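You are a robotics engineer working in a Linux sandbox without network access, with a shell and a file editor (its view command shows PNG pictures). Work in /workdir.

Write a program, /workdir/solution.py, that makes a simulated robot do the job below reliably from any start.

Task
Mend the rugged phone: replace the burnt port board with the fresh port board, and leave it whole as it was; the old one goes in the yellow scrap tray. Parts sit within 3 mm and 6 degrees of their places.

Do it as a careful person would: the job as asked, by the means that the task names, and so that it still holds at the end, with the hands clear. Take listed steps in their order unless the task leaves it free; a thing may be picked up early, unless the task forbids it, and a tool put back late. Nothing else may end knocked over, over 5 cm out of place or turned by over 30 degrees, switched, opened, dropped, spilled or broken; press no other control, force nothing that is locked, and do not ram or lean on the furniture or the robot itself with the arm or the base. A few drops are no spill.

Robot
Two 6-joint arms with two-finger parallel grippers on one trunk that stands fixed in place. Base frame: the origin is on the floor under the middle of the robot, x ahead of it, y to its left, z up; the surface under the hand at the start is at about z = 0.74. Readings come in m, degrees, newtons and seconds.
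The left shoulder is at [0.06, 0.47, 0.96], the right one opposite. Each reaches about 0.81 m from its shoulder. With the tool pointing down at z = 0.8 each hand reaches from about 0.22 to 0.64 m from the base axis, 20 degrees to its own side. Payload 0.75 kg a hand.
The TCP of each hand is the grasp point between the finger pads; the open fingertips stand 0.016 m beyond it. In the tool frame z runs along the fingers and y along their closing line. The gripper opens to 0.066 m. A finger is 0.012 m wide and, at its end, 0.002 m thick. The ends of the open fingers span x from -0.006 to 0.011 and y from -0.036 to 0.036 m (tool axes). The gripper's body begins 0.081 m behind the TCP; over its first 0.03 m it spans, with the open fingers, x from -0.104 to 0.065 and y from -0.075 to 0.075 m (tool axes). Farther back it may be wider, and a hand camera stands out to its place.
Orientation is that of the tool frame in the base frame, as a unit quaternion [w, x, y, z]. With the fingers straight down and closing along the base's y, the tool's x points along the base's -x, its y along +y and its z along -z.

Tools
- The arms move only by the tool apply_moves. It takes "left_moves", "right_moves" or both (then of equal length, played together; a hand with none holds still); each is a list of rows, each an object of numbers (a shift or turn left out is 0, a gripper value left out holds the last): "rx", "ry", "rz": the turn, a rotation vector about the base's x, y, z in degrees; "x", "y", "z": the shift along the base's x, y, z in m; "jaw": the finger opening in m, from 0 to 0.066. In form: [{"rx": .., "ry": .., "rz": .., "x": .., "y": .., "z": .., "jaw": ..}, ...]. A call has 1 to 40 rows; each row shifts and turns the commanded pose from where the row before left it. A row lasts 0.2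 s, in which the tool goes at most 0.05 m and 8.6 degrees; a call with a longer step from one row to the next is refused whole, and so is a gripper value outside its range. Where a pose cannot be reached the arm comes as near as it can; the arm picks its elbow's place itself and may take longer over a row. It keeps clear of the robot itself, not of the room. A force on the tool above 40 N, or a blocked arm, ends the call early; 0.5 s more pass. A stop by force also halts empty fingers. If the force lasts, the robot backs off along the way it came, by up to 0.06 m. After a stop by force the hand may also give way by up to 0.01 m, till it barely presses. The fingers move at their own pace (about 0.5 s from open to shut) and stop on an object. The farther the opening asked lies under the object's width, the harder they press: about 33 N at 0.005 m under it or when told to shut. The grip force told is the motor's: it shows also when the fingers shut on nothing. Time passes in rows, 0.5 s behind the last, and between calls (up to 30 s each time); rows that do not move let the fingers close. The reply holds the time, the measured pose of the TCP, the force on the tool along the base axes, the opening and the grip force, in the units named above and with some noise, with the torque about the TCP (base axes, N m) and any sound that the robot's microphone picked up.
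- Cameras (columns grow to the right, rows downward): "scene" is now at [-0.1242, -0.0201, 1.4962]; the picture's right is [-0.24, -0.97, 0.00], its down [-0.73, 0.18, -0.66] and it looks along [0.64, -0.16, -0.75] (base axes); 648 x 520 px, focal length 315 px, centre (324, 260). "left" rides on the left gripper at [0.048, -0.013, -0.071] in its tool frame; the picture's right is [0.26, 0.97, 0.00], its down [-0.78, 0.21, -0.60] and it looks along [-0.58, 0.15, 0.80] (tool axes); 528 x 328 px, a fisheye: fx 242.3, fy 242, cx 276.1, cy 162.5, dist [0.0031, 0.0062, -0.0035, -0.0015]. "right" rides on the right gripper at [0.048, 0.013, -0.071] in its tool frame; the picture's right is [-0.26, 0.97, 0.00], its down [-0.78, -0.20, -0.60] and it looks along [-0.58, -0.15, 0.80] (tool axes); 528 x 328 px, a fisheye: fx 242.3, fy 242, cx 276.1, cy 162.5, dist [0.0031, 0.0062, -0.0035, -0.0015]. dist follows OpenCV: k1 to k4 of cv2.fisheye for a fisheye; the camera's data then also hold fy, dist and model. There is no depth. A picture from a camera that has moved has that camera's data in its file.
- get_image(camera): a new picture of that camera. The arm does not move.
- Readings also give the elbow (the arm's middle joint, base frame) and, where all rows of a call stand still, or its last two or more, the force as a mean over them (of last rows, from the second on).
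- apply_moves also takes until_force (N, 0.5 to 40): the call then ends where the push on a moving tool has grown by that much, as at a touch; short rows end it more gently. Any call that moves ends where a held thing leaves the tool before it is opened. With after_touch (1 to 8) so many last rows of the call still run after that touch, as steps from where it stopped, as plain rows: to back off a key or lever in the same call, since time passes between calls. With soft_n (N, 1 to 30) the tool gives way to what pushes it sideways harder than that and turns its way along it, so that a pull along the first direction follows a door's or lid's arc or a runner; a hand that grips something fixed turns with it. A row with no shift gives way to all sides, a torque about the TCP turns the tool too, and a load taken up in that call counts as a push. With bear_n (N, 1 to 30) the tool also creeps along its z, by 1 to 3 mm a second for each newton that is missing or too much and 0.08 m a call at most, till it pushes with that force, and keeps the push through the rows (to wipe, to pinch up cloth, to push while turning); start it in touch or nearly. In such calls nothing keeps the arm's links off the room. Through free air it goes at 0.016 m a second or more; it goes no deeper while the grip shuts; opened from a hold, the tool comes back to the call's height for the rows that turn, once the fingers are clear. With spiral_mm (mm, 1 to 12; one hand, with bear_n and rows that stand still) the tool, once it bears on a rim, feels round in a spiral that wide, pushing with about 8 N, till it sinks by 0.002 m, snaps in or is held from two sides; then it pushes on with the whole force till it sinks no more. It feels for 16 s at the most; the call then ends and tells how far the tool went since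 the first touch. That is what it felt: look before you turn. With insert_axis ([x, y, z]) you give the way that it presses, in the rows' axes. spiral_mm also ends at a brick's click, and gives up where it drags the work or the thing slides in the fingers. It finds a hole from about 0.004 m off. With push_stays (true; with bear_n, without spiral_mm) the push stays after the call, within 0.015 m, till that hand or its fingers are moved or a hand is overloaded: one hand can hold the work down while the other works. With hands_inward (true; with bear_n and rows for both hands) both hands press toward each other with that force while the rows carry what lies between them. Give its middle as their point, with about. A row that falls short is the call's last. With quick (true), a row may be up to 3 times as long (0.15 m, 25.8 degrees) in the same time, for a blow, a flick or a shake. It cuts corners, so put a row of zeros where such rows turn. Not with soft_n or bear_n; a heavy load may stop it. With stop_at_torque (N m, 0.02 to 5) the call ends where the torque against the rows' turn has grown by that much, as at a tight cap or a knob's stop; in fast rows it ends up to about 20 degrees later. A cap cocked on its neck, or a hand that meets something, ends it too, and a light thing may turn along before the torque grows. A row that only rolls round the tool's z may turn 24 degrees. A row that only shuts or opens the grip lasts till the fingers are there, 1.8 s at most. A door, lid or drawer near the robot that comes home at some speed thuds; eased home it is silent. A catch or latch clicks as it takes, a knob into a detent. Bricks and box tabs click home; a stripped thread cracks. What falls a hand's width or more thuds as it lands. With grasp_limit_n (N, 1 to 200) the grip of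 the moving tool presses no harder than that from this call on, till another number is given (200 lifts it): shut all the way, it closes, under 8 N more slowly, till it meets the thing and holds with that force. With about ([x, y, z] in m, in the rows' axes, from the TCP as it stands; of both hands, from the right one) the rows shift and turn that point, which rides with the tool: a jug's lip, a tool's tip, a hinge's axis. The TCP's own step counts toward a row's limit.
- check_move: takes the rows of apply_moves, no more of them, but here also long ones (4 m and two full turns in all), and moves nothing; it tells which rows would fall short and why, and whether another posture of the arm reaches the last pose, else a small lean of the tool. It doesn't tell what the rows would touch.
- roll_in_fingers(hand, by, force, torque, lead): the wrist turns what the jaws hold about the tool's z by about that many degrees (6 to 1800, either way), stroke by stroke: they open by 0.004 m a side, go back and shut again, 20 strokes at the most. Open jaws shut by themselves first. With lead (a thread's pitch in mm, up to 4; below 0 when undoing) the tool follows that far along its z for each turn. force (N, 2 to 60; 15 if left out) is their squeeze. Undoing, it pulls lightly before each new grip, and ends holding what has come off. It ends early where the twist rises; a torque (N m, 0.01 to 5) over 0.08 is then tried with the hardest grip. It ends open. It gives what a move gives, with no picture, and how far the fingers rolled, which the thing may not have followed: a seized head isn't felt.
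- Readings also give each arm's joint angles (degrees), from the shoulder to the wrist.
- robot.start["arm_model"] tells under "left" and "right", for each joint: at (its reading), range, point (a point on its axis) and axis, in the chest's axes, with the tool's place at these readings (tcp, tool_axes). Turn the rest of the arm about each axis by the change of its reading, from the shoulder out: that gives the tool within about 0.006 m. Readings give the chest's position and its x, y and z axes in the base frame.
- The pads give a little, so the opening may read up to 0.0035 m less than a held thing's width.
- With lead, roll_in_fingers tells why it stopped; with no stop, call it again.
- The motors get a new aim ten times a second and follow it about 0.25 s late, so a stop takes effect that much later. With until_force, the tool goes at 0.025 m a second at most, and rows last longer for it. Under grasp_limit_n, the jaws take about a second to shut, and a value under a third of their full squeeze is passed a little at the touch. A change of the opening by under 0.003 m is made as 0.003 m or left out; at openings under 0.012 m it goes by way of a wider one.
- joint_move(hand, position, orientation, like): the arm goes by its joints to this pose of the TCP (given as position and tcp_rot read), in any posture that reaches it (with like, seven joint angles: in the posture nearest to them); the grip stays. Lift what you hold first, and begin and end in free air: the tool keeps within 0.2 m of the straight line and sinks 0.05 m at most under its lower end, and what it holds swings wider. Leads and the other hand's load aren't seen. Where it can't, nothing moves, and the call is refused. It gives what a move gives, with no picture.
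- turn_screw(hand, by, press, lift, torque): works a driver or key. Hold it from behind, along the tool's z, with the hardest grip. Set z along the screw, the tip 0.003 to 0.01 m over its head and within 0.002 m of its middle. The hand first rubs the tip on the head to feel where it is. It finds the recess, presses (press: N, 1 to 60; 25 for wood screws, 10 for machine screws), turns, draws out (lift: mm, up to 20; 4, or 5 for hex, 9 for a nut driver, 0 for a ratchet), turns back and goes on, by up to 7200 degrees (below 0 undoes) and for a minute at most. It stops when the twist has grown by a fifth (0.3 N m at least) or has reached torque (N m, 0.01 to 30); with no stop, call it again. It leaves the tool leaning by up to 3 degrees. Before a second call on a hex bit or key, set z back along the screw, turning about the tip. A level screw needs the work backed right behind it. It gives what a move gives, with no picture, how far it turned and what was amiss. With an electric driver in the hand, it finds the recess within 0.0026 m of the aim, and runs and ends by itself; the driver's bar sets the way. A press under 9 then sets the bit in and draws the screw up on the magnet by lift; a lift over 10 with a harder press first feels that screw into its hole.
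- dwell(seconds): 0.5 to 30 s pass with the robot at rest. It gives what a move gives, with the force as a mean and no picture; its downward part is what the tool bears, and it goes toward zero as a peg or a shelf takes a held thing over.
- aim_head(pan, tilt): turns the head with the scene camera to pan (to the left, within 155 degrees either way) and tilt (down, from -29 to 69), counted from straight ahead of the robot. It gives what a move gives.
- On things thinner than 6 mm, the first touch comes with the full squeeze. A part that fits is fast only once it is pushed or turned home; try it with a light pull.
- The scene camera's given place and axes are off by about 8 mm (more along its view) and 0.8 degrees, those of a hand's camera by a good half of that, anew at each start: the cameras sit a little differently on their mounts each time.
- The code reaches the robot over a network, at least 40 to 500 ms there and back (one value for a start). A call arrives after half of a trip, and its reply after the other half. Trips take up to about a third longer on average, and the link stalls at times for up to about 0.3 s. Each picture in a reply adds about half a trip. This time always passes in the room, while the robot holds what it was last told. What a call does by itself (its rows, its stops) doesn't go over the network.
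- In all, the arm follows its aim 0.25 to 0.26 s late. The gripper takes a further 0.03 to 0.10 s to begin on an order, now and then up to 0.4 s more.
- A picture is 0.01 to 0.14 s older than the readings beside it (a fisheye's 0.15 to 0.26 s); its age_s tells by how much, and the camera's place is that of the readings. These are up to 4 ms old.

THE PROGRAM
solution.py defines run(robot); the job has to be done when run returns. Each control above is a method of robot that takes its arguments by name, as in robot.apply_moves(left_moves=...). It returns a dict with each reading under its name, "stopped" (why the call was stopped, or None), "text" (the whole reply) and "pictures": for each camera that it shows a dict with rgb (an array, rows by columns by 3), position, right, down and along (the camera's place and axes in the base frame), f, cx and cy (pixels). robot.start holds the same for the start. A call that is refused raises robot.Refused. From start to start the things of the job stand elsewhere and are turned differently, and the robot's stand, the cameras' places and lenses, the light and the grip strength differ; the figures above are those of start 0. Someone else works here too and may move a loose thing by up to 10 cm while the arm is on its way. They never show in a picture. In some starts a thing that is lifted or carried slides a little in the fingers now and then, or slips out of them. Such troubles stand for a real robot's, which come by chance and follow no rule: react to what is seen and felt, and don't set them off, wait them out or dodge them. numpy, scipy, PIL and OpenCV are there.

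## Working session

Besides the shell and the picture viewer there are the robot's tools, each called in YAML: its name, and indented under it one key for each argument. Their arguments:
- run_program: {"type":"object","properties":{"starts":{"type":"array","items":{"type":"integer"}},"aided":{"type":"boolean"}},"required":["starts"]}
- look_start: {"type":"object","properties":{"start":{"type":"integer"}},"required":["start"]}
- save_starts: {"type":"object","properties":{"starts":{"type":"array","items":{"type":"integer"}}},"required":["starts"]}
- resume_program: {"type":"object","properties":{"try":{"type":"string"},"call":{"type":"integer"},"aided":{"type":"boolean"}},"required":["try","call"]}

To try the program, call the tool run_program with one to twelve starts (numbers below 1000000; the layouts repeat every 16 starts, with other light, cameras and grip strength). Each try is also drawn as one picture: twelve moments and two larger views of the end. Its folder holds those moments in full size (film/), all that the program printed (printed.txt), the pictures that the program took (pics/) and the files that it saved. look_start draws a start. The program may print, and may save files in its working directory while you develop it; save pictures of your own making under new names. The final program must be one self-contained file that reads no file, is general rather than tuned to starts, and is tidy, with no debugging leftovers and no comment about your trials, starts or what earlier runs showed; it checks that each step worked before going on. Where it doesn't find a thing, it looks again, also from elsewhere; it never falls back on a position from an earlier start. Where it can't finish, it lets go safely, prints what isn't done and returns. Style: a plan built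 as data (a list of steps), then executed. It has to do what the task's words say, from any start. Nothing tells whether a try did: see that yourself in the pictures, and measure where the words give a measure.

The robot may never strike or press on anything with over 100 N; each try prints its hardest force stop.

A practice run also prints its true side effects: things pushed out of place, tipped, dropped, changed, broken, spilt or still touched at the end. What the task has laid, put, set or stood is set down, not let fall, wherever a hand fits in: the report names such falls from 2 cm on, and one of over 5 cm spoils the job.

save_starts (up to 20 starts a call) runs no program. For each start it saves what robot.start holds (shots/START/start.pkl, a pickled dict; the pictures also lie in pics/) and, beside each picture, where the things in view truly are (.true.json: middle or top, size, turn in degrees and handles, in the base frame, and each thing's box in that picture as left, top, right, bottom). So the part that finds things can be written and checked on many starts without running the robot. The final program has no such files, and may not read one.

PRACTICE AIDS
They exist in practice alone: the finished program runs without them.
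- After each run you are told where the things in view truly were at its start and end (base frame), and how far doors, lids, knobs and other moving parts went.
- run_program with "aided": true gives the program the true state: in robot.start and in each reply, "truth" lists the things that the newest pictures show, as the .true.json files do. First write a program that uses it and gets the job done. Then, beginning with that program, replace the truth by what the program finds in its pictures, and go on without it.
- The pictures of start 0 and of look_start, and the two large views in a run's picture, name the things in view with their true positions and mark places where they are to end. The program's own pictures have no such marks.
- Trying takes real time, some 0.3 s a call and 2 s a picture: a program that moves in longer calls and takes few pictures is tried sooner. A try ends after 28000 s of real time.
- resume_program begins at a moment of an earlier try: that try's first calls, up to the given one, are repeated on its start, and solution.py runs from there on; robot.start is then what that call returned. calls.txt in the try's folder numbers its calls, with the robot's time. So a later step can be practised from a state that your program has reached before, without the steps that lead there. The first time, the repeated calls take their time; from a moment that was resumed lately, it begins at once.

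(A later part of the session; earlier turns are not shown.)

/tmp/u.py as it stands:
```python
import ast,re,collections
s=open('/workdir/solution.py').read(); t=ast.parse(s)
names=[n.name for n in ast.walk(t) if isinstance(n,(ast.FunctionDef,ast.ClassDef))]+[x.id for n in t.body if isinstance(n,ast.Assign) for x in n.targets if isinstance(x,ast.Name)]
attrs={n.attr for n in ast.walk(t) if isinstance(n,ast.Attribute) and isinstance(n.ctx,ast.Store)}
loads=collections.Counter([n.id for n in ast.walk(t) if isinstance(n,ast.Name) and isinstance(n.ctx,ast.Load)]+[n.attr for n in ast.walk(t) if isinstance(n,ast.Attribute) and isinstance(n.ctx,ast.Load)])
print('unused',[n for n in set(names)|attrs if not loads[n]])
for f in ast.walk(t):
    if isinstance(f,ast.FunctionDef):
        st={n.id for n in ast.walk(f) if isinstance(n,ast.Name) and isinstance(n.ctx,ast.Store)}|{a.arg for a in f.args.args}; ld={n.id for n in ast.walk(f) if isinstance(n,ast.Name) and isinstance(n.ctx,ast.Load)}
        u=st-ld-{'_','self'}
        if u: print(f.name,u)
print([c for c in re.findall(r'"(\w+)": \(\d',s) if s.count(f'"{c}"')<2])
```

```bash
cd /workdir && cat dev/build.sh && dev/build.sh && wc -l solution.py && awk 'length>120' solution.py | head; python3 /tmp/u.py 2>&1 | head; grep -n -i -E "debug|hook|truth|pickle|open\(|imwrite|start [0-9]|trial" solution.py | head -20
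```

```text
#!/bin/bash
# build.sh [extra files...]
cd /workdir; cat src/[a-g]_*.py "$@" > solution.py; python3 -m py_compile solution.py && wc -l solution.py
1666 solution.py
1666 solution.py
unused ['__init__']
[]
```

```bash
cd /workdir && cat src/g_job.py
```

```text
# ---------------------------------------------------------------- the job

ATTEMPTS = 8
MOST_TURNS = 5
SWUNG = 47
HOVER = 1.3 * MM
JAMS = [((0, 0, 0), 0.85), ((0, 14, -2), 0.4), ((0, -10, -3), 0.6)]
PRESS_FORCES = (22, 29)
OVERVIEWS = [(-0.17, 0.02, 0.21), (-0.12, -0.03, 0.19), (-0.2, 0, 0.15)]
STANDS = [(0, 0), (0.04, -0.02), (-0.03, -0.02), (0.04, 0.02)]
ROUND_PHONE = [(-0.13, 0.08), (0, 0.12), (0, 0), (-0.13, -0.08), (0, -0.12), (0.12, -0.05), (0.12, 0.08), (-0.2, 0)]


class Job:
    """The steps of the plan. Each checks its own result, raises Trouble if that is wrong, and can be tried again."""

    def __init__(self, robot):
        self.robot, self.bench = robot, Bench()
        self.hand = Hand(robot, self.bench)
        self.arm = self.hand.arm

    # ---- finding things

    def make_ready(self):
        """Move the left hand out of the way, and learn how the right one's camera sits."""
        aside = max(0.27 - self.robot.start["left_position"][1], 0)
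        self.robot.apply_moves(left_moves=[{"y": aside / 8}] * 8)
        self.arm.anchor()
        self.arm.jaws(WIDE_OPEN)

    def calibrate(self):
        for back in (0, 0.04, 0.04):
            self.hand.glide(shifted(self.hand.pose, np.array([-back, back, 0])))
            if self.hand.calibrate(self.robot.get_image(camera="right")["pictures"]["right"]):
                return
        raise Trouble("the fingers don't show in the hand's camera")

    def find_phone(self):
        """Find the phone with the head's camera, and then fix the hand against it with its own."""
        for aim in (None, (-15, 55), (-40, 50), (15, 50)):
            if aim:
                self.robot.aim_head(pan=aim[0], tilt=aim[1])
            self.scene = View(self.robot.get_image(camera="scene")["pictures"]["scene"])
            at = self.bench.match_phone(self.scene)
            if at is not None:
                break
        else:
            raise Trouble("the phone can't be found")
        group = self.bench.put_phone(flat_pose(*at[:2, 3], BENCH_Z, yaw_of(at)))
        for offset in OVERVIEWS:
            self.hand.travel(hand_pose(np.r_[self.bench.middle, BENCH_Z] + offset))
            if self.hand.orient(group):
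                return
        raise Trouble("the phone doesn't show in the hand's camera")

    def survey(self):
        """Find the things round the phone, and the bare places between them."""
        bench, view = self.bench, self.hand.look()
        bench.locate(view, "tray", flat_pose(*bench.middle, BENCH_Z))
        if bench.locate(view, "board rest", bench.last_pose("board rest")):
            bench.last_seen["fresh board"] = bench.things["board rest"].pose
        self.find("tray")
        self.find("fresh board")
        bodies, view = bench.bodies(), self.scene
        fit([view], bodies, {view: spread(15, 1.5), **dict.fromkeys(bodies, FIXED)}, (4, 3, 2))
        bench.map_clutter(view)

    def lookouts(self, name):
        """Places to seek a thing at, with the hand's pose for each: where it was last seen, then the whole bench.

        The camera looks aslant, since from straight above the lamp's sheen hides a glossy thing.
        """
        middle, last = self.bench.middle, self.bench.last_pose(name)
        places = [(last[:2, 3], yaw) for yaw in (0, 60, -50)] + [(middle + offset, 0) for offset in ROUND_PHONE]
        away = (-0.06, 0, 0.07) if self.hand.held else (-0.09, 0, 0.12)
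        lookouts = [(xy, flat_pose(*xy, BENCH_Z, yaw) @ hand_pose(away)) for xy, yaw in places]
        return [(flat_pose(*xy, BENCH_Z, yaw_of(last)), at) for xy, at in lookouts if self.hand.reaches(at)]

    def find(self, name):
        """The body of a thing; if its place isn't known, it is sought from one lookout after another."""
        bench, hand = self.bench, self.hand
        for place, lookout in [] if name in bench.things else self.lookouts(name):
            if not hand.held:
                self.arm.jaws(WIDE_OPEN)
            hand.travel(lookout)
            view = hand.look()
            rest = bench.things.get("board rest")
            if name == "fresh board" and not (rest and agrees(hand.matches[rest])):
                bench.things.pop("board rest", None)
                bench.locate(view, "board rest", place)
            if bench.locate(view, name, place) and (name not in PARTS or self.examine(bench.things[name], True)):
                break
            bench.things.pop(name, None)
        if name not in bench.things:
            raise Trouble(f"the {name} can't be found")
        return bench.things[name]

    def sight(self, body):
        """Look, and make sure that a thing still lies where it did."""
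        view = self.hand.look()
        if not agrees(self.hand.matches[body], 0.6) and not agrees(self.bench.refit([view], body)):
            self.bench.lose(body.name)
            raise Trouble(f"the {body.name} isn't where it was")

    def look_round(self):
        """Look, and make sure that no part on the bench has been moved, since it might lie in the way now."""
        view = self.hand.look()
        for body, match in self.hand.matches.items():
            aside = body.name in PARTS and body.pose[2, 3] < BENCH_Z + 2 * MM
            if aside and match.count >= 30 and match.share < 0.33 and self.bench.relocate(view, body):
                raise Trouble(f"the {body.name} has been moved")

    def examine(self, body, tumbled=False):
        """Fit a part, which may be askew or tumbled, to close pictures from two sides. Returns whether it shows."""
        hand, views = self.hand, []
        level = Body(self.bench.shapes[body.name], self.bench.levelled(body))
        grasp = hand.grasp_on(level)
        if not grasp:
            return False
        over = hand.aloft(level.pose @ grasp.pose)
        stands = [shifted(over, over[:3, :2] @ offset * (1, 1, 0)) for offset in STANDS]
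        hand.rise()
        self.arm.jaws(WIDE_OPEN)
        for stand in [stand for stand in stands if hand.reaches(stand)][:2]:
            hand.travel(stand)
            views.append(hand.look(unsure=body))
        if len(views) < 2:
            return False
        self.bench.align(views, body)
        if tumbled and body.name in FORMS:
            self.bench.tell_form(views, body)
        return self.bench.refit_askew(views, body) > (0.5 if body.upright else 0.77)

    # ---- taking and setting down

    def clipped(self):
        """Whether the cover is fast on the phone, going by the last sound of its clips."""
        return (["snap"] + [sound for sound in self.arm.heard if sound in ("pop", "snap")])[-1] == "snap"

    def take(self, name):
        """Have a part in the fingers, right side up."""
        for _ in range(MOST_TURNS + 1):
            if not self.hand.held:
                self.pick_up(self.find(name))
            if self.hand.held.upright:
                return
            self.turn_over()
        raise Trouble(f"the {name} won't lie right side up")

    def pick_up(self, body):
        """Grip a part and lift it to the carrying height."""
        hand, name, grasp = self.hand, body.name, self.hand.grasp_on(body)
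        if not grasp:
            raise Trouble(f"the {name} lies out of reach")
        body.failed_yaws.append(grasp.yaw)
        clear = body.shape.size[2] - grasp.pose[2, 3]
        over = lambda height: body.pose @ raised(grasp.pose, height)
        hand.travel(over(clear + 25 * MM))
        self.arm.jaws(grasp.opening)
        self.sight(body)
        hand.glide(over(clear + 6 * MM), stride=0.02)
        self.sight(body)
        hand.settle(over(clear + 5 * MM), spread((1.2, 1.2, 2), 1.5), 12)
        self.sight(body)
        target = over(0)
        hand.glide(raised(target, 2.5 * MM))
        hand.look()
        hand.settle(raised(target, 2 * MM), spread((1.2, 1.2, 1), 1.5), 6)
        self.arm.jaws(grasp.width + 3.7 * MM)
        hand.settle(target, spread((1.5, 1.5, 0.7), 1.5), 3)
        self.arm.grip()
        if abs(self.arm.width - grasp.width) > 2 * MM:
            raise Trouble(f"the fingers missed the {name}")
        hand.hold(body, grasp)
        gripped = hand.pose
        if name == "cover" and self.clipped():
            self.unclip()
        hand.glide(raised(gripped, 14 * MM), stride=0.005, free=False)
        hand.look()
        hand.rise()

    def unclip(self):
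        """Pull the cover off its clips. The phone lies loose, so it is jammed in its holder, in one way or another."""
        for lean, twist in JAMS:
            if self.clipped():
                self.pull(np.array(lean) * MM, twist)
        if self.clipped():
            self.hand.let_go(self.bench.seat("cover"))
            raise Trouble("the cover didn't come off")

    def pull(self, lean, twist):
        """Lean and twist, and pull bit by bit till the cover pops. If the phone rises with it, put that back."""
        arm, gripped = self.arm, self.arm.read
        arm.push(lean, rows=3)
        start, rise, twisted, pulled = arm.read[2, 3], 0, 0, 0
        while self.clipped() and rise < 1.2 * MM and pulled < 30 * MM:
            more = np.clip((twist + arm.twist) / 0.17, 0, min(1.5, 8 - twisted))
            pull = 0 if more > 1 else 2.5 * MM if rise < 0.4 * MM else 1.5 * MM
            arm.push(np.array([0, 0, pull, 0, 0, more * DEG]), rows=2)
            rise, twisted, pulled = arm.read[2, 3] - start, twisted + more, pulled + pull
        arm.anchor()
        if self.clipped():
            arm.glide(raised(gripped, rise), raised(gripped, -5 * MM), stride=0.002, free=False)
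            for _ in range(3):
                if arm.read[2, 3] > gripped[2, 3] + 0.4 * MM:
                    arm.push(np.array([0, 0, -5 * MM]), rows=2)
            arm.anchor()

    def lower(self, at):
        """Lower the held part to a pose."""
        hand = self.hand
        hand.glide(hand.holding(raised(at, 7 * MM)), stride=0.015)
        hand.look()
        hand.glide(hand.holding(at), free=False)
        hand.look()

    def set_down(self, at):
        """Lower the held part to a level pose, let go and draw the hand up."""
        hand, body = self.hand, self.hand.held
        self.lower(at)
        hand.let_go(flat_pose(*body.pose[:2, 3], at[2, 3], yaw_of(body.pose)))
        hand.rise()
        self.sight(body)

    def spots(self, name):
        """The bare places for a part, best first, at which the hand can take it again."""
        spots = self.bench.free_spots(name, self.arm.chain.points[0])
        return (spot for spot in spots if self.hand.reaches(spot @ GRASPS[name][0].pose))

    def turn_over(self):
        """Swing the hand so far that the held part, let down on a bare place, comes to rest on its next side."""
        hand, body, places = self.hand, self.hand.held, []
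        for spot in islice(self.spots(body.name), 40):
            at = hand_pose(spot[:3, 3], yaw_of(spot), SWUNG) @ hand.grip
            at = raised(at, BENCH_Z - apply(at, np.vstack(body.shape.solids))[:, 2].min())
            places += [(at, spot)] if hand.reaches(hand.holding(at)) else []
        if not places:
            raise Trouble(f"there is no room to turn the {body.name} over")
        at, spot = min(places, key=lambda place: hand.crampedness(place[0]))
        for pitch in np.linspace(SWUNG / 4, SWUNG, 3):
            hand.travel(hand_pose(hand.holding(at)[:3, 3], yaw_of(spot), pitch))
            hand.look()
        self.lower(at)
        hand.let_go(spot)
        hand.rise()
        self.bench.lose(body.name)

    def lay_aside(self, name):
        """Take a part and lay it on a bare place of the bench."""
        hand = self.hand
        self.take(name)
        spots = list(islice((spot for spot in self.spots(name) if hand.reaches(hand.holding(spot))), 40))
        if not spots:
            raise Trouble(f"there is no room for the {name}")
        spot = min(spots, key=hand.crampedness)
        hand.travel(hand.holding(spot))
        self.look_round()
        self.set_down(spot)

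    def scrap(self, name):
        """Take a part and lay it in the middle of the tray."""
        hand = self.hand
        if self.in_tray(name):
            return
        self.take(name)
        tray = self.find("tray")
        middle = lambda: flat_pose(*tray.pose[:2, 3], BENCH_Z + 4 * MM, (yaw_of(tray.pose) + 70) % 180 - 70)
        hand.travel(hand.holding(middle()))
        self.sight(tray)
        self.set_down(middle())
        self.sight(tray)
        if not self.in_tray(name):
            raise Trouble(f"the {name} isn't in the tray")

    def in_tray(self, name):
        place = self.find(name).pose[:3, 3]
        return not self.hand.held and (abs(apply(inverse(self.find("tray").pose), place)) < (0.045, 0.036, 0.01)).all()

    def put_in(self, name):
        """Take a part, bring it just over the ribs of its seat in the phone and let it sink in."""
        hand, spec = self.hand, PARTS[name]
        askew = tilt_of(self.find(name).pose) > 3
        self.take(name)
        if askew or abs(as_step(GRASPS[name][0].pose @ hand.grip)[3:]).max() > 6 * DEG:
            self.lay_aside(name)
            self.take(name)
        body = hand.held
        over = lambda height: raised(self.bench.seat(name), spec.ribs + height)
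        corner = np.linalg.norm(body.shape.size[:2])
        within = np.r_[np.minimum(spec.leeway[:2] / 3, 0.7 * MM), 1.1 * MM, 1.3 * DEG, 1.3 * DEG, 0.4 * MM / corner]
        hand.travel(hand.holding(over(0)))
        hand.look()
        hand.glide(hand.holding(over(HOVER + 1.5 * MM) @ pose((0, 1.5 * MM * (name == "cover"), 0))), stride=0.01)
        for slack in np.linspace(1.25, 1.7, 4):
            hand.look()
            if (abs(gap(over(HOVER), body.pose)) < within * slack).all():
                break
            hand.settle(hand.holding(over(HOVER)), within * slack / 1.25, 14, hand.grip)
        else:
            raise Trouble(f"the {name} doesn't come to rest over its seat")
        hand.let_go(self.bench.seat(name))
        hand.rise()
        self.check_seated(name)

    def check_seated(self, name):
        body = self.find(name)
        if not self.examine(body):
            self.bench.lose(name)
            raise Trouble(f"the {name} doesn't show in its seat")
        if (abs(as_step(inverse(self.bench.seat(name)) @ body.pose)) > PARTS[name].leeway).any():
            raise Trouble(f"the {name} isn't in its seat")

    def close_up(self):
        """Lay the cover on, and press it by its handle till it snaps home."""
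        hand = self.hand
        self.put_in("cover")
        for force in PRESS_FORCES:
            if self.clipped():
                break
            self.arm.jaws(0)
            cover = self.bench.things["cover"]
            for height in (12 * MM, 4 * MM):
                hand.glide(cover.pose @ hand_pose((0, 0, cover.shape.size[2] + height)), stride=0.015)
                hand.look()
            self.arm.press(force)
        if not self.clipped():
            raise Trouble("the cover didn't snap home")

    def withdraw(self):
        self.hand.rise()
        self.arm.jaws(WIDE_OPEN)
        if self.bench.middle is not None:
            self.hand.travel(hand_pose(np.r_[self.bench.middle, BENCH_Z] + OVERVIEWS[0]))

    # ---- when something goes wrong

    def recover(self):
        """Bring the hand up into free air, opened unless it holds its part."""
        self.arm.anchor()
        if not self.hand.held and self.arm.width < WIDE_OPEN - 8 * MM:
            self.arm.jaws(self.arm.width + 8 * MM)
        self.hand.rise()

    def attempt(self, *actions):
        """Do some actions in turn. Returns what went wrong, or None."""
        try:
            for action in actions:
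                action()
        except (Trouble, self.robot.Refused) as trouble:
            try:
                self.hand.feel()
            except Trouble as slip:
                return slip
            return trouble
        return None

    def do(self, step):
        """Carry out a step, trying again after a trouble, now and then with a new grip. Returns whether it is done."""
        for count in range(ATTEMPTS):
            trouble = self.attempt(lambda: step.action(self, *step.things))
            if not trouble:
                return True
            print(f"{step.words}: {trouble}")
            self.attempt(self.recover)
            if self.hand.held and count % 2:
                self.attempt(lambda: self.lay_aside(self.hand.held.name))
        return False

    def give_up(self):
        """Lay down what the hand holds, on a bare place or else where it is, and clear away."""
        if self.hand.held:
            self.attempt(lambda: self.lay_aside(self.hand.held.name))
        if self.hand.held:
            self.attempt(self.recover, lambda: self.set_down(self.bench.levelled(self.hand.held)))
        self.attempt(self.recover, self.withdraw)


# ---------------------------------------------------------------- the plan

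Step = namedtuple("Step", "words action things", defaults=[()])

PLAN = [
    Step("make the arms ready", Job.make_ready),
    Step("calibrate the hand's camera", Job.calibrate),
    Step("find the phone", Job.find_phone),
    Step("find the tray and the fresh board", Job.survey),
    Step("take the cover off", Job.lay_aside, ["cover"]),
    Step("take the battery out", Job.lay_aside, ["battery"]),
    Step("take the speaker out", Job.lay_aside, ["speaker"]),
    Step("put the burnt board in the tray", Job.scrap, ["burnt board"]),
    Step("put the fresh board in", Job.put_in, ["fresh board"]),
    Step("put the speaker back", Job.put_in, ["speaker"]),
    Step("put the battery back", Job.put_in, ["battery"]),
    Step("press the cover home", Job.close_up),
    Step("draw the hand away", Job.withdraw),
]


def run(robot):
    job = Job(robot)
    for index, step in enumerate(PLAN):
        if not job.do(step):
            job.give_up()
            print("Not done: " + "; ".join(left.words for left in PLAN[index:]) + ".")
            return
    print("The phone is mended, and the burnt board lies in the tray.")
```

```bash
cd /workdir && cp solution.py old/solution_071.py && cp -r src old/src11 && sed -n 1,200p runs/070_start7/log.txt | grep -n -i -E "speaker|battery|moved" | cut -c1-200 | head -40
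```

```text
65:== take the battery out (t=92, call 54)
66:      GRASP battery (90, 0) [ 0.51 -0.12  0.76]
83:         RELEASE battery [ 0.    0.    2.16 -0.21  0.24 -0.  ]
85:MOVE battery
86:      GRASP battery (90, 10) [ 0.39 -0.12  0.74]
102:         RELEASE battery [ 0.    0.    0.88  0.02 -0.01 -0.  ]
104:MOVED
105:== take the speaker out (t=190, call 110)
106:      GRASP speaker (0, 0) [ 0.5  -0.08  0.76]
122:         RELEASE speaker [ 0.    0.    9.81  0.93 -0.69  0.  ]
124:         refit speaker 0.57/84 [-79.5 122.2 -10.    0.   -0.   45.4] 
172:== put the speaker back (t=361, call 217)
173:      GRASP speaker (0, 0) [ 0.43 -0.02  0.74]
175:         refit speaker 0.59/93 [-80.  121.3 -10.    0.   -0.   45.8] 
177:         refit speaker 0.45/93 [-74.4 123.7 -10.    0.   -0.   46.6] 
178:put the speaker back: the speaker isn't where it was
180:         refit speaker 0.88/93 [-76.2 117.6 -10.    0.   -0.   45.6] 
181:         refit speaker 0.28/92 [-54.8  66.8   0.    0.   -0.   89.9] 
182:         refit speaker 0.32/87 [-57.9 108.5 -10.    0.   -0.   65.7] 
183:         refit speaker 0.45/93 [-54.6  93.1   0.    0.   -0.   88.7] 
184:         refit speaker 0.41/93 [-54.3  93.1   0.4  -5.7  -5.9  88.7] 
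185:         refit speaker 0.34/92 [-54.7  95.1   0.    0.   -0.   11.9] 
186:         refit speaker 0.33/92 [-53.8  94.6   0.5  -0.5  -6.8   9. ] 
187:         refit speaker 0.33/93 [-53.7  65.4   0.    0.   -0.    4.3] 
188:         refit speaker 1.00/44 [-76.2 117.5 -10.    0.   -0.   43.7] 
189:         refit speaker 0.60/53 [-35.2  71.3  10.9 -32.5 -27.1  86. ] 
190:         refit speaker 0.57/44 [-88.2 129.2 -10.    0.   -0.   41.7] 
191:         refit speaker 0.52/44 [-31.2  68.8   7.    0.    0.    3.5] 
192:         refit speaker 0.47/45 [-34.5  70.4  11.7  -2.5 -32.    5.4] 
193:         refit speaker 0.61/41 [15.9 71.4  8.2  0.   0.   1.5] 
194:         refit speaker 0.65/48 [12.3 72.2  9.1 -8.1 -7.1 -0.5] 
195:         refit speaker 0.29/42 [-52.1  83.9   0.    0.   -0.   89.5] 
196:         refit speaker 0.73/52 [-66.9 101.3 -10.    0.   -0.  120.5] 
197:         refit speaker 0.57/28 [-93.7 119.4 -10.    0.    0.   -5.5] 
198:         refit speaker 0.59/51 [-77.8 116.8 -10.    0.   -0.  126.7] 
199:         refit speaker 0.45/29 [-71.7  96.5 -10.    0.   -0.   12.5] 
200:         refit speaker 0.50/30 [-74.3 106.7 -10.    0.   -0.   60.5] 
```

run_program:
  starts: [135,136,137,138,139,140,141,142,143,144,145,146]

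```text
start 135: the program ran to its end; ended at 443 s after 280 calls; force stops 0; side effects: none; picture: runs/071_start135/film.png
truly, at the start (base frame, m): fresh port board middle [0.329, -0.042, 0.756], turned -175.0 degrees; orange back cover middle [0.5, -0.116, 0.768], turned -180.0 degrees; yellow scrap tray top [0.35, -0.205, 0.744], turned -180.0 degrees; board rest middle [0.329, -0.042, 0.746], turned -175.0 degrees; yellow scrap tray middle [0.35, -0.205, 0.752], turned -180.0 degrees; rugged phone middle [0.5, -0.135, 0.759], turned -180.0 degrees; leaflet middle [0.536, -0.478, 0.873], turned 173.0 degrees
truly, at the end (base frame, m): fresh port board middle [0.5, -0.073, 0.761], turned -180.0 degrees; orange back cover middle [0.5, -0.116, 0.768], turned -180.0 degrees; burnt port board middle [0.351, -0.205, 0.748], turned 179.0 degrees; yellow scrap tray top [0.35, -0.205, 0.744], turned -180.0 degrees; board rest middle [0.329, -0.042, 0.746], turned -175.0 degrees; yellow scrap tray middle [0.35, -0.205, 0.752], turned -180.0 degrees; rugged phone middle [0.5, -0.135, 0.759], turned -180.0 degrees; leaflet middle [0.536, -0.478, 0.873], turned 173.0 degrees
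The phone is mended, and the burnt board lies in the tray.

start 136: the program ran to its end; ended at 490 s after 323 calls; force stops 0; side effects: none; picture: runs/071_start136/film.png
truly, at the start (base frame, m): fresh port board middle [0.374, -0.074, 0.756], turned -177.0 degrees; orange back cover middle [0.5, -0.116, 0.768], turned 180.0 degrees; yellow scrap tray top [0.35, -0.205, 0.744], turned -180.0 degrees; board rest middle [0.374, -0.074, 0.746], turned -177.0 degrees; rugged phone middle [0.5, -0.135, 0.759], turned 180.0 degrees; yellow scrap tray middle [0.35, -0.205, 0.752], turned -180.0 degrees; leaflet middle [0.497, -0.483, 0.873], turned 176.0 degrees
truly, at the end (base frame, m): fresh port board middle [0.501, -0.072, 0.761], turned -180.0 degrees; orange back cover middle [0.5, -0.115, 0.768], turned 180.0 degrees; burnt port board middle [0.348, -0.207, 0.748], turned 180.0 degrees; yellow scrap tray top [0.35, -0.205, 0.744], turned -180.0 degrees; board rest middle [0.374, -0.074, 0.746], turned -177.0 degrees; yellow scrap tray middle [0.35, -0.205, 0.752], turned -180.0 degrees; rugged phone middle [0.5, -0.135, 0.759], turned 180.0 degrees; leaflet middle [0.497, -0.483, 0.873], turned 176.0 degrees
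put the battery back: the battery slipped out of the fingers
The phone is mended, and the burnt board lies in the tray.

start 137: the program ran to its end; ended at 448 s after 288 calls; force stops 0; side effects: none; picture: runs/071_start137/film.png
truly, at the start (base frame, m): fresh port board middle [0.345, -0.08, 0.756], turned 170.0 degrees; orange back cover middle [0.5, -0.116, 0.768], turned 180.0 degrees; yellow scrap tray top [0.35, -0.205, 0.744], turned -180.0 degrees; leaflet middle [0.543, -0.436, 0.873], turned 162.0 degrees; board rest middle [0.345, -0.08, 0.746], turned 170.0 degrees; yellow scrap tray middle [0.35, -0.205, 0.752], turned -180.0 degrees; rugged phone middle [0.5, -0.135, 0.759], turned 180.0 degrees
truly, at the end (base frame, m): fresh port board middle [0.5, -0.073, 0.761], turned 180.0 degrees; orange back cover middle [0.5, -0.115, 0.768], turned -180.0 degrees; burnt port board middle [0.349, -0.205, 0.748], turned 180.0 degrees; yellow scrap tray top [0.35, -0.205, 0.744], turned 180.0 degrees; board rest middle [0.345, -0.08, 0.746], turned 170.0 degrees; yellow scrap tray middle [0.35, -0.205, 0.752], turned 180.0 degrees; rugged phone middle [0.5, -0.135, 0.759], turned -180.0 degrees; leaflet middle [0.543, -0.436, 0.873], turned 162.0 degrees
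The phone is mended, and the burnt board lies in the tray.

start 138: the program ran to its end; ended at 416 s after 306 calls; force stops 0; side effects: none; picture: runs/071_start138/film.png
truly, at the start (base frame, m): fresh port board middle [0.32, -0.049, 0.756], turned 169.0 degrees; orange back cover middle [0.5, -0.116, 0.768], turned 180.0 degrees; yellow scrap tray top [0.374, -0.181, 0.744], turned 112.0 degrees; leaflet middle [0.511, -0.468, 0.873], turned 178.0 degrees; yellow scrap tray middle [0.374, -0.181, 0.752], turned 112.0 degrees; rugged phone middle [0.5, -0.135, 0.759], turned 180.0 degrees; board rest middle [0.32, -0.049, 0.746], turned 169.0 degrees
truly, at the end (base frame, m): fresh port board middle [0.5, -0.073, 0.761], turned 180.0 degrees; orange back cover middle [0.5, -0.115, 0.768], turned -180.0 degrees; burnt port board middle [0.376, -0.183, 0.748], turned 112.0 degrees; yellow scrap tray top [0.374, -0.181, 0.744], turned 112.0 degrees; board rest middle [0.32, -0.049, 0.746], turned 169.0 degrees; yellow scrap tray middle [0.374, -0.181, 0.752], turned 112.0 degrees; rugged phone middle [0.5, -0.135, 0.759], turned -180.0 degrees; leaflet middle [0.511, -0.468, 0.873], turned 178.0 degrees
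The phone is mended, and the burnt board lies in the tray.

start 139: the program ran to its end; ended at 399 s after 299 calls; force stops 0; side effects: none; picture: runs/071_start139/film.png
truly, at the start (base frame, m): fresh port board middle [0.323, -0.102, 0.756], turned 168.0 degrees; orange back cover middle [0.5, -0.116, 0.768], turned 180.0 degrees; yellow scrap tray top [0.35, -0.205, 0.744], turned -180.0 degrees; leaflet middle [0.501, -0.423, 0.873], turned 165.0 degrees; board rest middle [0.323, -0.102, 0.746], turned 168.0 degrees; rugged phone middle [0.5, -0.135, 0.759], turned 180.0 degrees; yellow scrap tray middle [0.35, -0.205, 0.752], turned -180.0 degrees
truly, at the end (base frame, m): fresh port board middle [0.5, -0.073, 0.761], turned 180.0 degrees; orange back cover middle [0.5, -0.115, 0.768], turned -180.0 degrees; burnt port board middle [0.349, -0.204, 0.748], turned 179.0 degrees; yellow scrap tray top [0.35, -0.205, 0.744], turned 180.0 degrees; board rest middle [0.323, -0.102, 0.746], turned 168.0 degrees; yellow scrap tray middle [0.35, -0.205, 0.752], turned 180.0 degrees; rugged phone middle [0.5, -0.135, 0.759], turned -180.0 degrees; leaflet middle [0.501, -0.423, 0.873], turned 165.0 degrees
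The phone is mended, and the burnt board lies in the tray.

start 140: the program ran to its end; ended at 491 s after 333 calls; force stops 0; side effects: none; picture: runs/071_start140/film.png
truly, at the start (base frame, m): fresh port board middle [0.344, -0.02, 0.756], turned 169.0 degrees; orange back cover middle [0.5, -0.116, 0.768], turned 180.0 degrees; yellow scrap tray top [0.35, -0.205, 0.744], turned -180.0 degrees; leaflet middle [0.544, -0.433, 0.873], turned -174.0 degrees; yellow scrap tray middle [0.35, -0.205, 0.752], turned -180.0 degrees; rugged phone middle [0.5, -0.135, 0.759], turned 180.0 degrees; board rest middle [0.344, -0.02, 0.746], turned 169.0 degrees
truly, at the end (base frame, m): fresh port board middle [0.5, -0.073, 0.761], turned -180.0 degrees; orange back cover middle [0.5, -0.116, 0.768], turned -180.0 degrees; burnt port board middle [0.349, -0.205, 0.748], turned 180.0 degrees; yellow scrap tray top [0.35, -0.205, 0.744], turned 180.0 degrees; yellow scrap tray middle [0.35, -0.205, 0.752], turned 180.0 degrees; board rest middle [0.344, -0.02, 0.746], turned 169.0 degrees; rugged phone middle [0.5, -0.135, 0.759], turned -180.0 degrees; leaflet middle [0.544, -0.433, 0.873], turned -174.0 degrees
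put the battery back: the battery isn't where it was
The phone is mended, and the burnt board lies in the tray.

start 141: the program ran to its end; ended at 426 s after 292 calls; force stops 0; side effects: none; picture: runs/071_start141/film.png
truly, at the start (base frame, m): fresh port board middle [0.333, -0.074, 0.756], turned 155.0 degrees; orange back cover middle [0.5, -0.166, 0.768], turned 180.0 degrees; yellow scrap tray top [0.35, -0.255, 0.744], turned -180.0 degrees; board rest middle [0.333, -0.074, 0.746], turned 155.0 degrees; leaflet middle [0.501, -0.518, 0.873], turned 178.0 degrees; rugged phone middle [0.5, -0.185, 0.759], turned 180.0 degrees; yellow scrap tray middle [0.35, -0.255, 0.752], turned -180.0 degrees
truly, at the end (base frame, m): fresh port board middle [0.5, -0.123, 0.761], turned 180.0 degrees; orange back cover middle [0.5, -0.166, 0.768], turned -180.0 degrees; burnt port board middle [0.348, -0.257, 0.748], turned 179.0 degrees; yellow scrap tray top [0.35, -0.255, 0.744], turned 180.0 degrees; yellow scrap tray middle [0.35, -0.255, 0.752], turned 180.0 degrees; board rest middle [0.333, -0.074, 0.746], turned 155.0 degrees; rugged phone middle [0.5, -0.185, 0.759], turned -180.0 degrees; leaflet middle [0.501, -0.518, 0.873], turned 178.0 degrees
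The phone is mended, and the burnt board lies in the tray.

start 142: the program ran to its end; ended at 472 s after 292 calls; force stops 0; side effects: none; picture: runs/071_start142/film.png
truly, at the start (base frame, m): fresh port board middle [0.328, -0.08, 0.756], turned -174.0 degrees; orange back cover middle [0.5, -0.116, 0.768], turned 180.0 degrees; yellow scrap tray top [0.35, -0.205, 0.744], turned -180.0 degrees; board rest middle [0.328, -0.08, 0.746], turned -174.0 degrees; rugged phone middle [0.5, -0.135, 0.759], turned 180.0 degrees; yellow scrap tray middle [0.35, -0.205, 0.752], turned -180.0 degrees; leaflet middle [0.517, -0.459, 0.873], turned -179.0 degrees
truly, at the end (base frame, m): fresh port board middle [0.5, -0.073, 0.761], turned -180.0 degrees; orange back cover middle [0.5, -0.116, 0.768], turned -180.0 degrees; burnt port board middle [0.349, -0.206, 0.748], turned 180.0 degrees; yellow scrap tray top [0.35, -0.205, 0.744], turned 180.0 degrees; board rest middle [0.328, -0.08, 0.746], turned -174.0 degrees; yellow scrap tray middle [0.35, -0.205, 0.752], turned 180.0 degrees; rugged phone middle [0.5, -0.135, 0.759], turned -180.0 degrees; leaflet middle [0.517, -0.459, 0.873], turned -179.0 degrees
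The phone is mended, and the burnt board lies in the tray.

start 143: the program ran to its end; ended at 471 s after 296 calls; force stops 0; side effects: none; picture: runs/071_start143/film.png
truly, at the start (base frame, m): fresh port board middle [0.343, -0.038, 0.756], turned -165.0 degrees; orange back cover middle [0.5, -0.116, 0.768], turned 180.0 degrees; yellow scrap tray top [0.35, -0.205, 0.744], turned -180.0 degrees; board rest middle [0.343, -0.038, 0.746], turned -165.0 degrees; leaflet middle [0.52, -0.443, 0.873], turned 168.0 degrees; rugged phone middle [0.5, -0.135, 0.759], turned 180.0 degrees; yellow scrap tray middle [0.35, -0.205, 0.752], turned -180.0 degrees
truly, at the end (base frame, m): fresh port board middle [0.5, -0.073, 0.761], turned -180.0 degrees; orange back cover middle [0.5, -0.116, 0.768], turned -180.0 degrees; burnt port board middle [0.349, -0.206, 0.748], turned -180.0 degrees; yellow scrap tray top [0.35, -0.205, 0.744], turned -180.0 degrees; board rest middle [0.343, -0.038, 0.746], turned -165.0 degrees; yellow scrap tray middle [0.35, -0.205, 0.752], turned -180.0 degrees; rugged phone middle [0.5, -0.135, 0.759], turned -180.0 degrees; leaflet middle [0.52, -0.443, 0.873], turned 168.0 degrees
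The phone is mended, and the burnt board lies in the tray.

start 144: the program ran to its end; ended at 584 s after 334 calls; force stops 0; side effects: none; picture: runs/071_start144/film.png
truly, at the start (base frame, m): fresh port board middle [0.36, -0.07, 0.756], turned -150.0 degrees; orange back cover middle [0.5, -0.116, 0.768], turned -180.0 degrees; yellow scrap tray top [0.35, -0.205, 0.744], turned -180.0 degrees; board rest middle [0.36, -0.07, 0.746], turned -150.0 degrees; rugged phone middle [0.5, -0.135, 0.759], turned -180.0 degrees; yellow scrap tray middle [0.35, -0.205, 0.752], turned -180.0 degrees; leaflet middle [0.529, -0.468, 0.873], turned 174.0 degrees
truly, at the end (base frame, m): fresh port board middle [0.5, -0.073, 0.761], turned 180.0 degrees; orange back cover middle [0.5, -0.116, 0.768], turned -180.0 degrees; burnt port board middle [0.348, -0.205, 0.748], turned 180.0 degrees; yellow scrap tray top [0.35, -0.205, 0.744], turned -180.0 degrees; board rest middle [0.36, -0.07, 0.746], turned -150.0 degrees; yellow scrap tray middle [0.35, -0.205, 0.752], turned -180.0 degrees; rugged phone middle [0.5, -0.135, 0.759], turned -180.0 degrees; leaflet middle [0.529, -0.468, 0.873], turned 174.0 degrees
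put the battery back: the battery slipped out of the fingers
The phone is mended, and the burnt board lies in the tray.

start 145: the program ran to its end; ended at 401 s after 283 calls; force stops 0; side effects: none; picture: runs/071_start145/film.png
truly, at the start (base frame, m): fresh port board middle [0.348, -0.057, 0.756], turned 169.0 degrees; orange back cover middle [0.5, -0.116, 0.768], turned 180.0 degrees; yellow scrap tray top [0.37, -0.181, 0.744], turned 174.0 degrees; leaflet middle [0.505, -0.464, 0.873], turned -175.0 degrees; board rest middle [0.348, -0.057, 0.746], turned 169.0 degrees; rugged phone middle [0.5, -0.135, 0.759], turned 180.0 degrees; yellow scrap tray middle [0.37, -0.181, 0.752], turned 174.0 degrees
truly, at the end (base frame, m): fresh port board middle [0.5, -0.073, 0.761], turned -180.0 degrees; orange back cover middle [0.5, -0.116, 0.768], turned -180.0 degrees; burnt port board middle [0.37, -0.181, 0.748], turned 173.0 degrees; yellow scrap tray top [0.37, -0.181, 0.744], turned 174.0 degrees; board rest middle [0.348, -0.057, 0.746], turned 169.0 degrees; yellow scrap tray middle [0.37, -0.181, 0.752], turned 174.0 degrees; rugged phone middle [0.5, -0.135, 0.759], turned -180.0 degrees; leaflet middle [0.505, -0.464, 0.873], turned -175.0 degrees
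The phone is mended, and the burnt board lies in the tray.

start 146: the program ran to its end; ended at 429 s after 300 calls; force stops 0; side effects: none; picture: runs/071_start146/film.png
truly, at the start (base frame, m): fresh port board middle [0.354, -0.047, 0.756], turned -153.0 degrees; orange back cover middle [0.5, -0.116, 0.768], turned 180.0 degrees; yellow scrap tray top [0.357, -0.163, 0.744], turned -176.0 degrees; yellow scrap tray middle [0.357, -0.163, 0.752], turned -176.0 degrees; rugged phone middle [0.5, -0.135, 0.759], turned 180.0 degrees; board rest middle [0.354, -0.047, 0.746], turned -153.0 degrees; leaflet middle [0.527, -0.493, 0.873], turned -174.0 degrees
truly, at the end (base frame, m): fresh port board middle [0.5, -0.073, 0.761], turned 180.0 degrees; orange back cover middle [0.5, -0.116, 0.768], turned -180.0 degrees; burnt port board middle [0.356, -0.165, 0.748], turned -177.0 degrees; yellow scrap tray top [0.357, -0.164, 0.744], turned -177.0 degrees; yellow scrap tray middle [0.357, -0.164, 0.752], turned -177.0 degrees; board rest middle [0.354, -0.047, 0.746], turned -153.0 degrees; rugged phone middle [0.5, -0.135, 0.759], turned -180.0 degrees; leaflet middle [0.527, -0.493, 0.873], turned -174.0 degrees
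The phone is mended, and the burnt board lies in the tray.
```

```bash
cd /workdir && cat dev/inside.py && python3 dev/inside.py 071 2>&1 | tail -5; ls runs/071_start144 runs/071_start144/film
```

```text
"""Tile the last picture of the open phone (the battery's check) of each try of a run."""
import sys,glob,json,numpy as np,cv2
tiles=[]
for d in sorted(glob.glob(f'/workdir/runs/{sys.argv[1]}_start*'),key=lambda p:int(p.split('start')[-1])):
    best=None
    for j in sorted(glob.glob(d+'/pics/*_right.json')):
        m=json.load(open(j)); m=m.get('camera',m)
        r=np.array(m['right']); p=np.array(m['position'])
        yaw=np.degrees(np.arctan2(r[1],r[0]))
        n=int(d.split('start')[-1])%16; c={3:(0.55,-0.185),13:(0.5,-0.185)}.get(n,(0.5,-0.135))
        if abs(((yaw-165)+180)%360-180)<32 and np.linalg.norm(p[:2]-c)<0.1: best=j
    im=cv2.imread(best.replace('.json','.png')) if best else np.zeros((328,528,3),np.uint8)
    im=im[:, 60:480].copy(); cv2.putText(im,d.split('_')[-1]+' '+(best or '/').split('/')[-1][:3],(5,18),0,0.6,(0,255,255),2); tiles.append(im)
while len(tiles)%4: tiles.append(np.zeros_like(tiles[0]))
cv2.imwrite('/workdir/pics/s1.png',np.vstack([np.hstack(tiles[i:i+4]) for i in range(0,len(tiles),4)]))
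runs/071_start144:
calls.txt
film
film.png
pics
printed.txt
solution.py

runs/071_start144/film:
00_0s.png
01_21s.png
02_55s.png
03_79s.png
04_110s.png
05_137s.png
06_182s.png
07_231s.png
08_286s.png
09_357s.png
10_471s.png
11_584s.png
```

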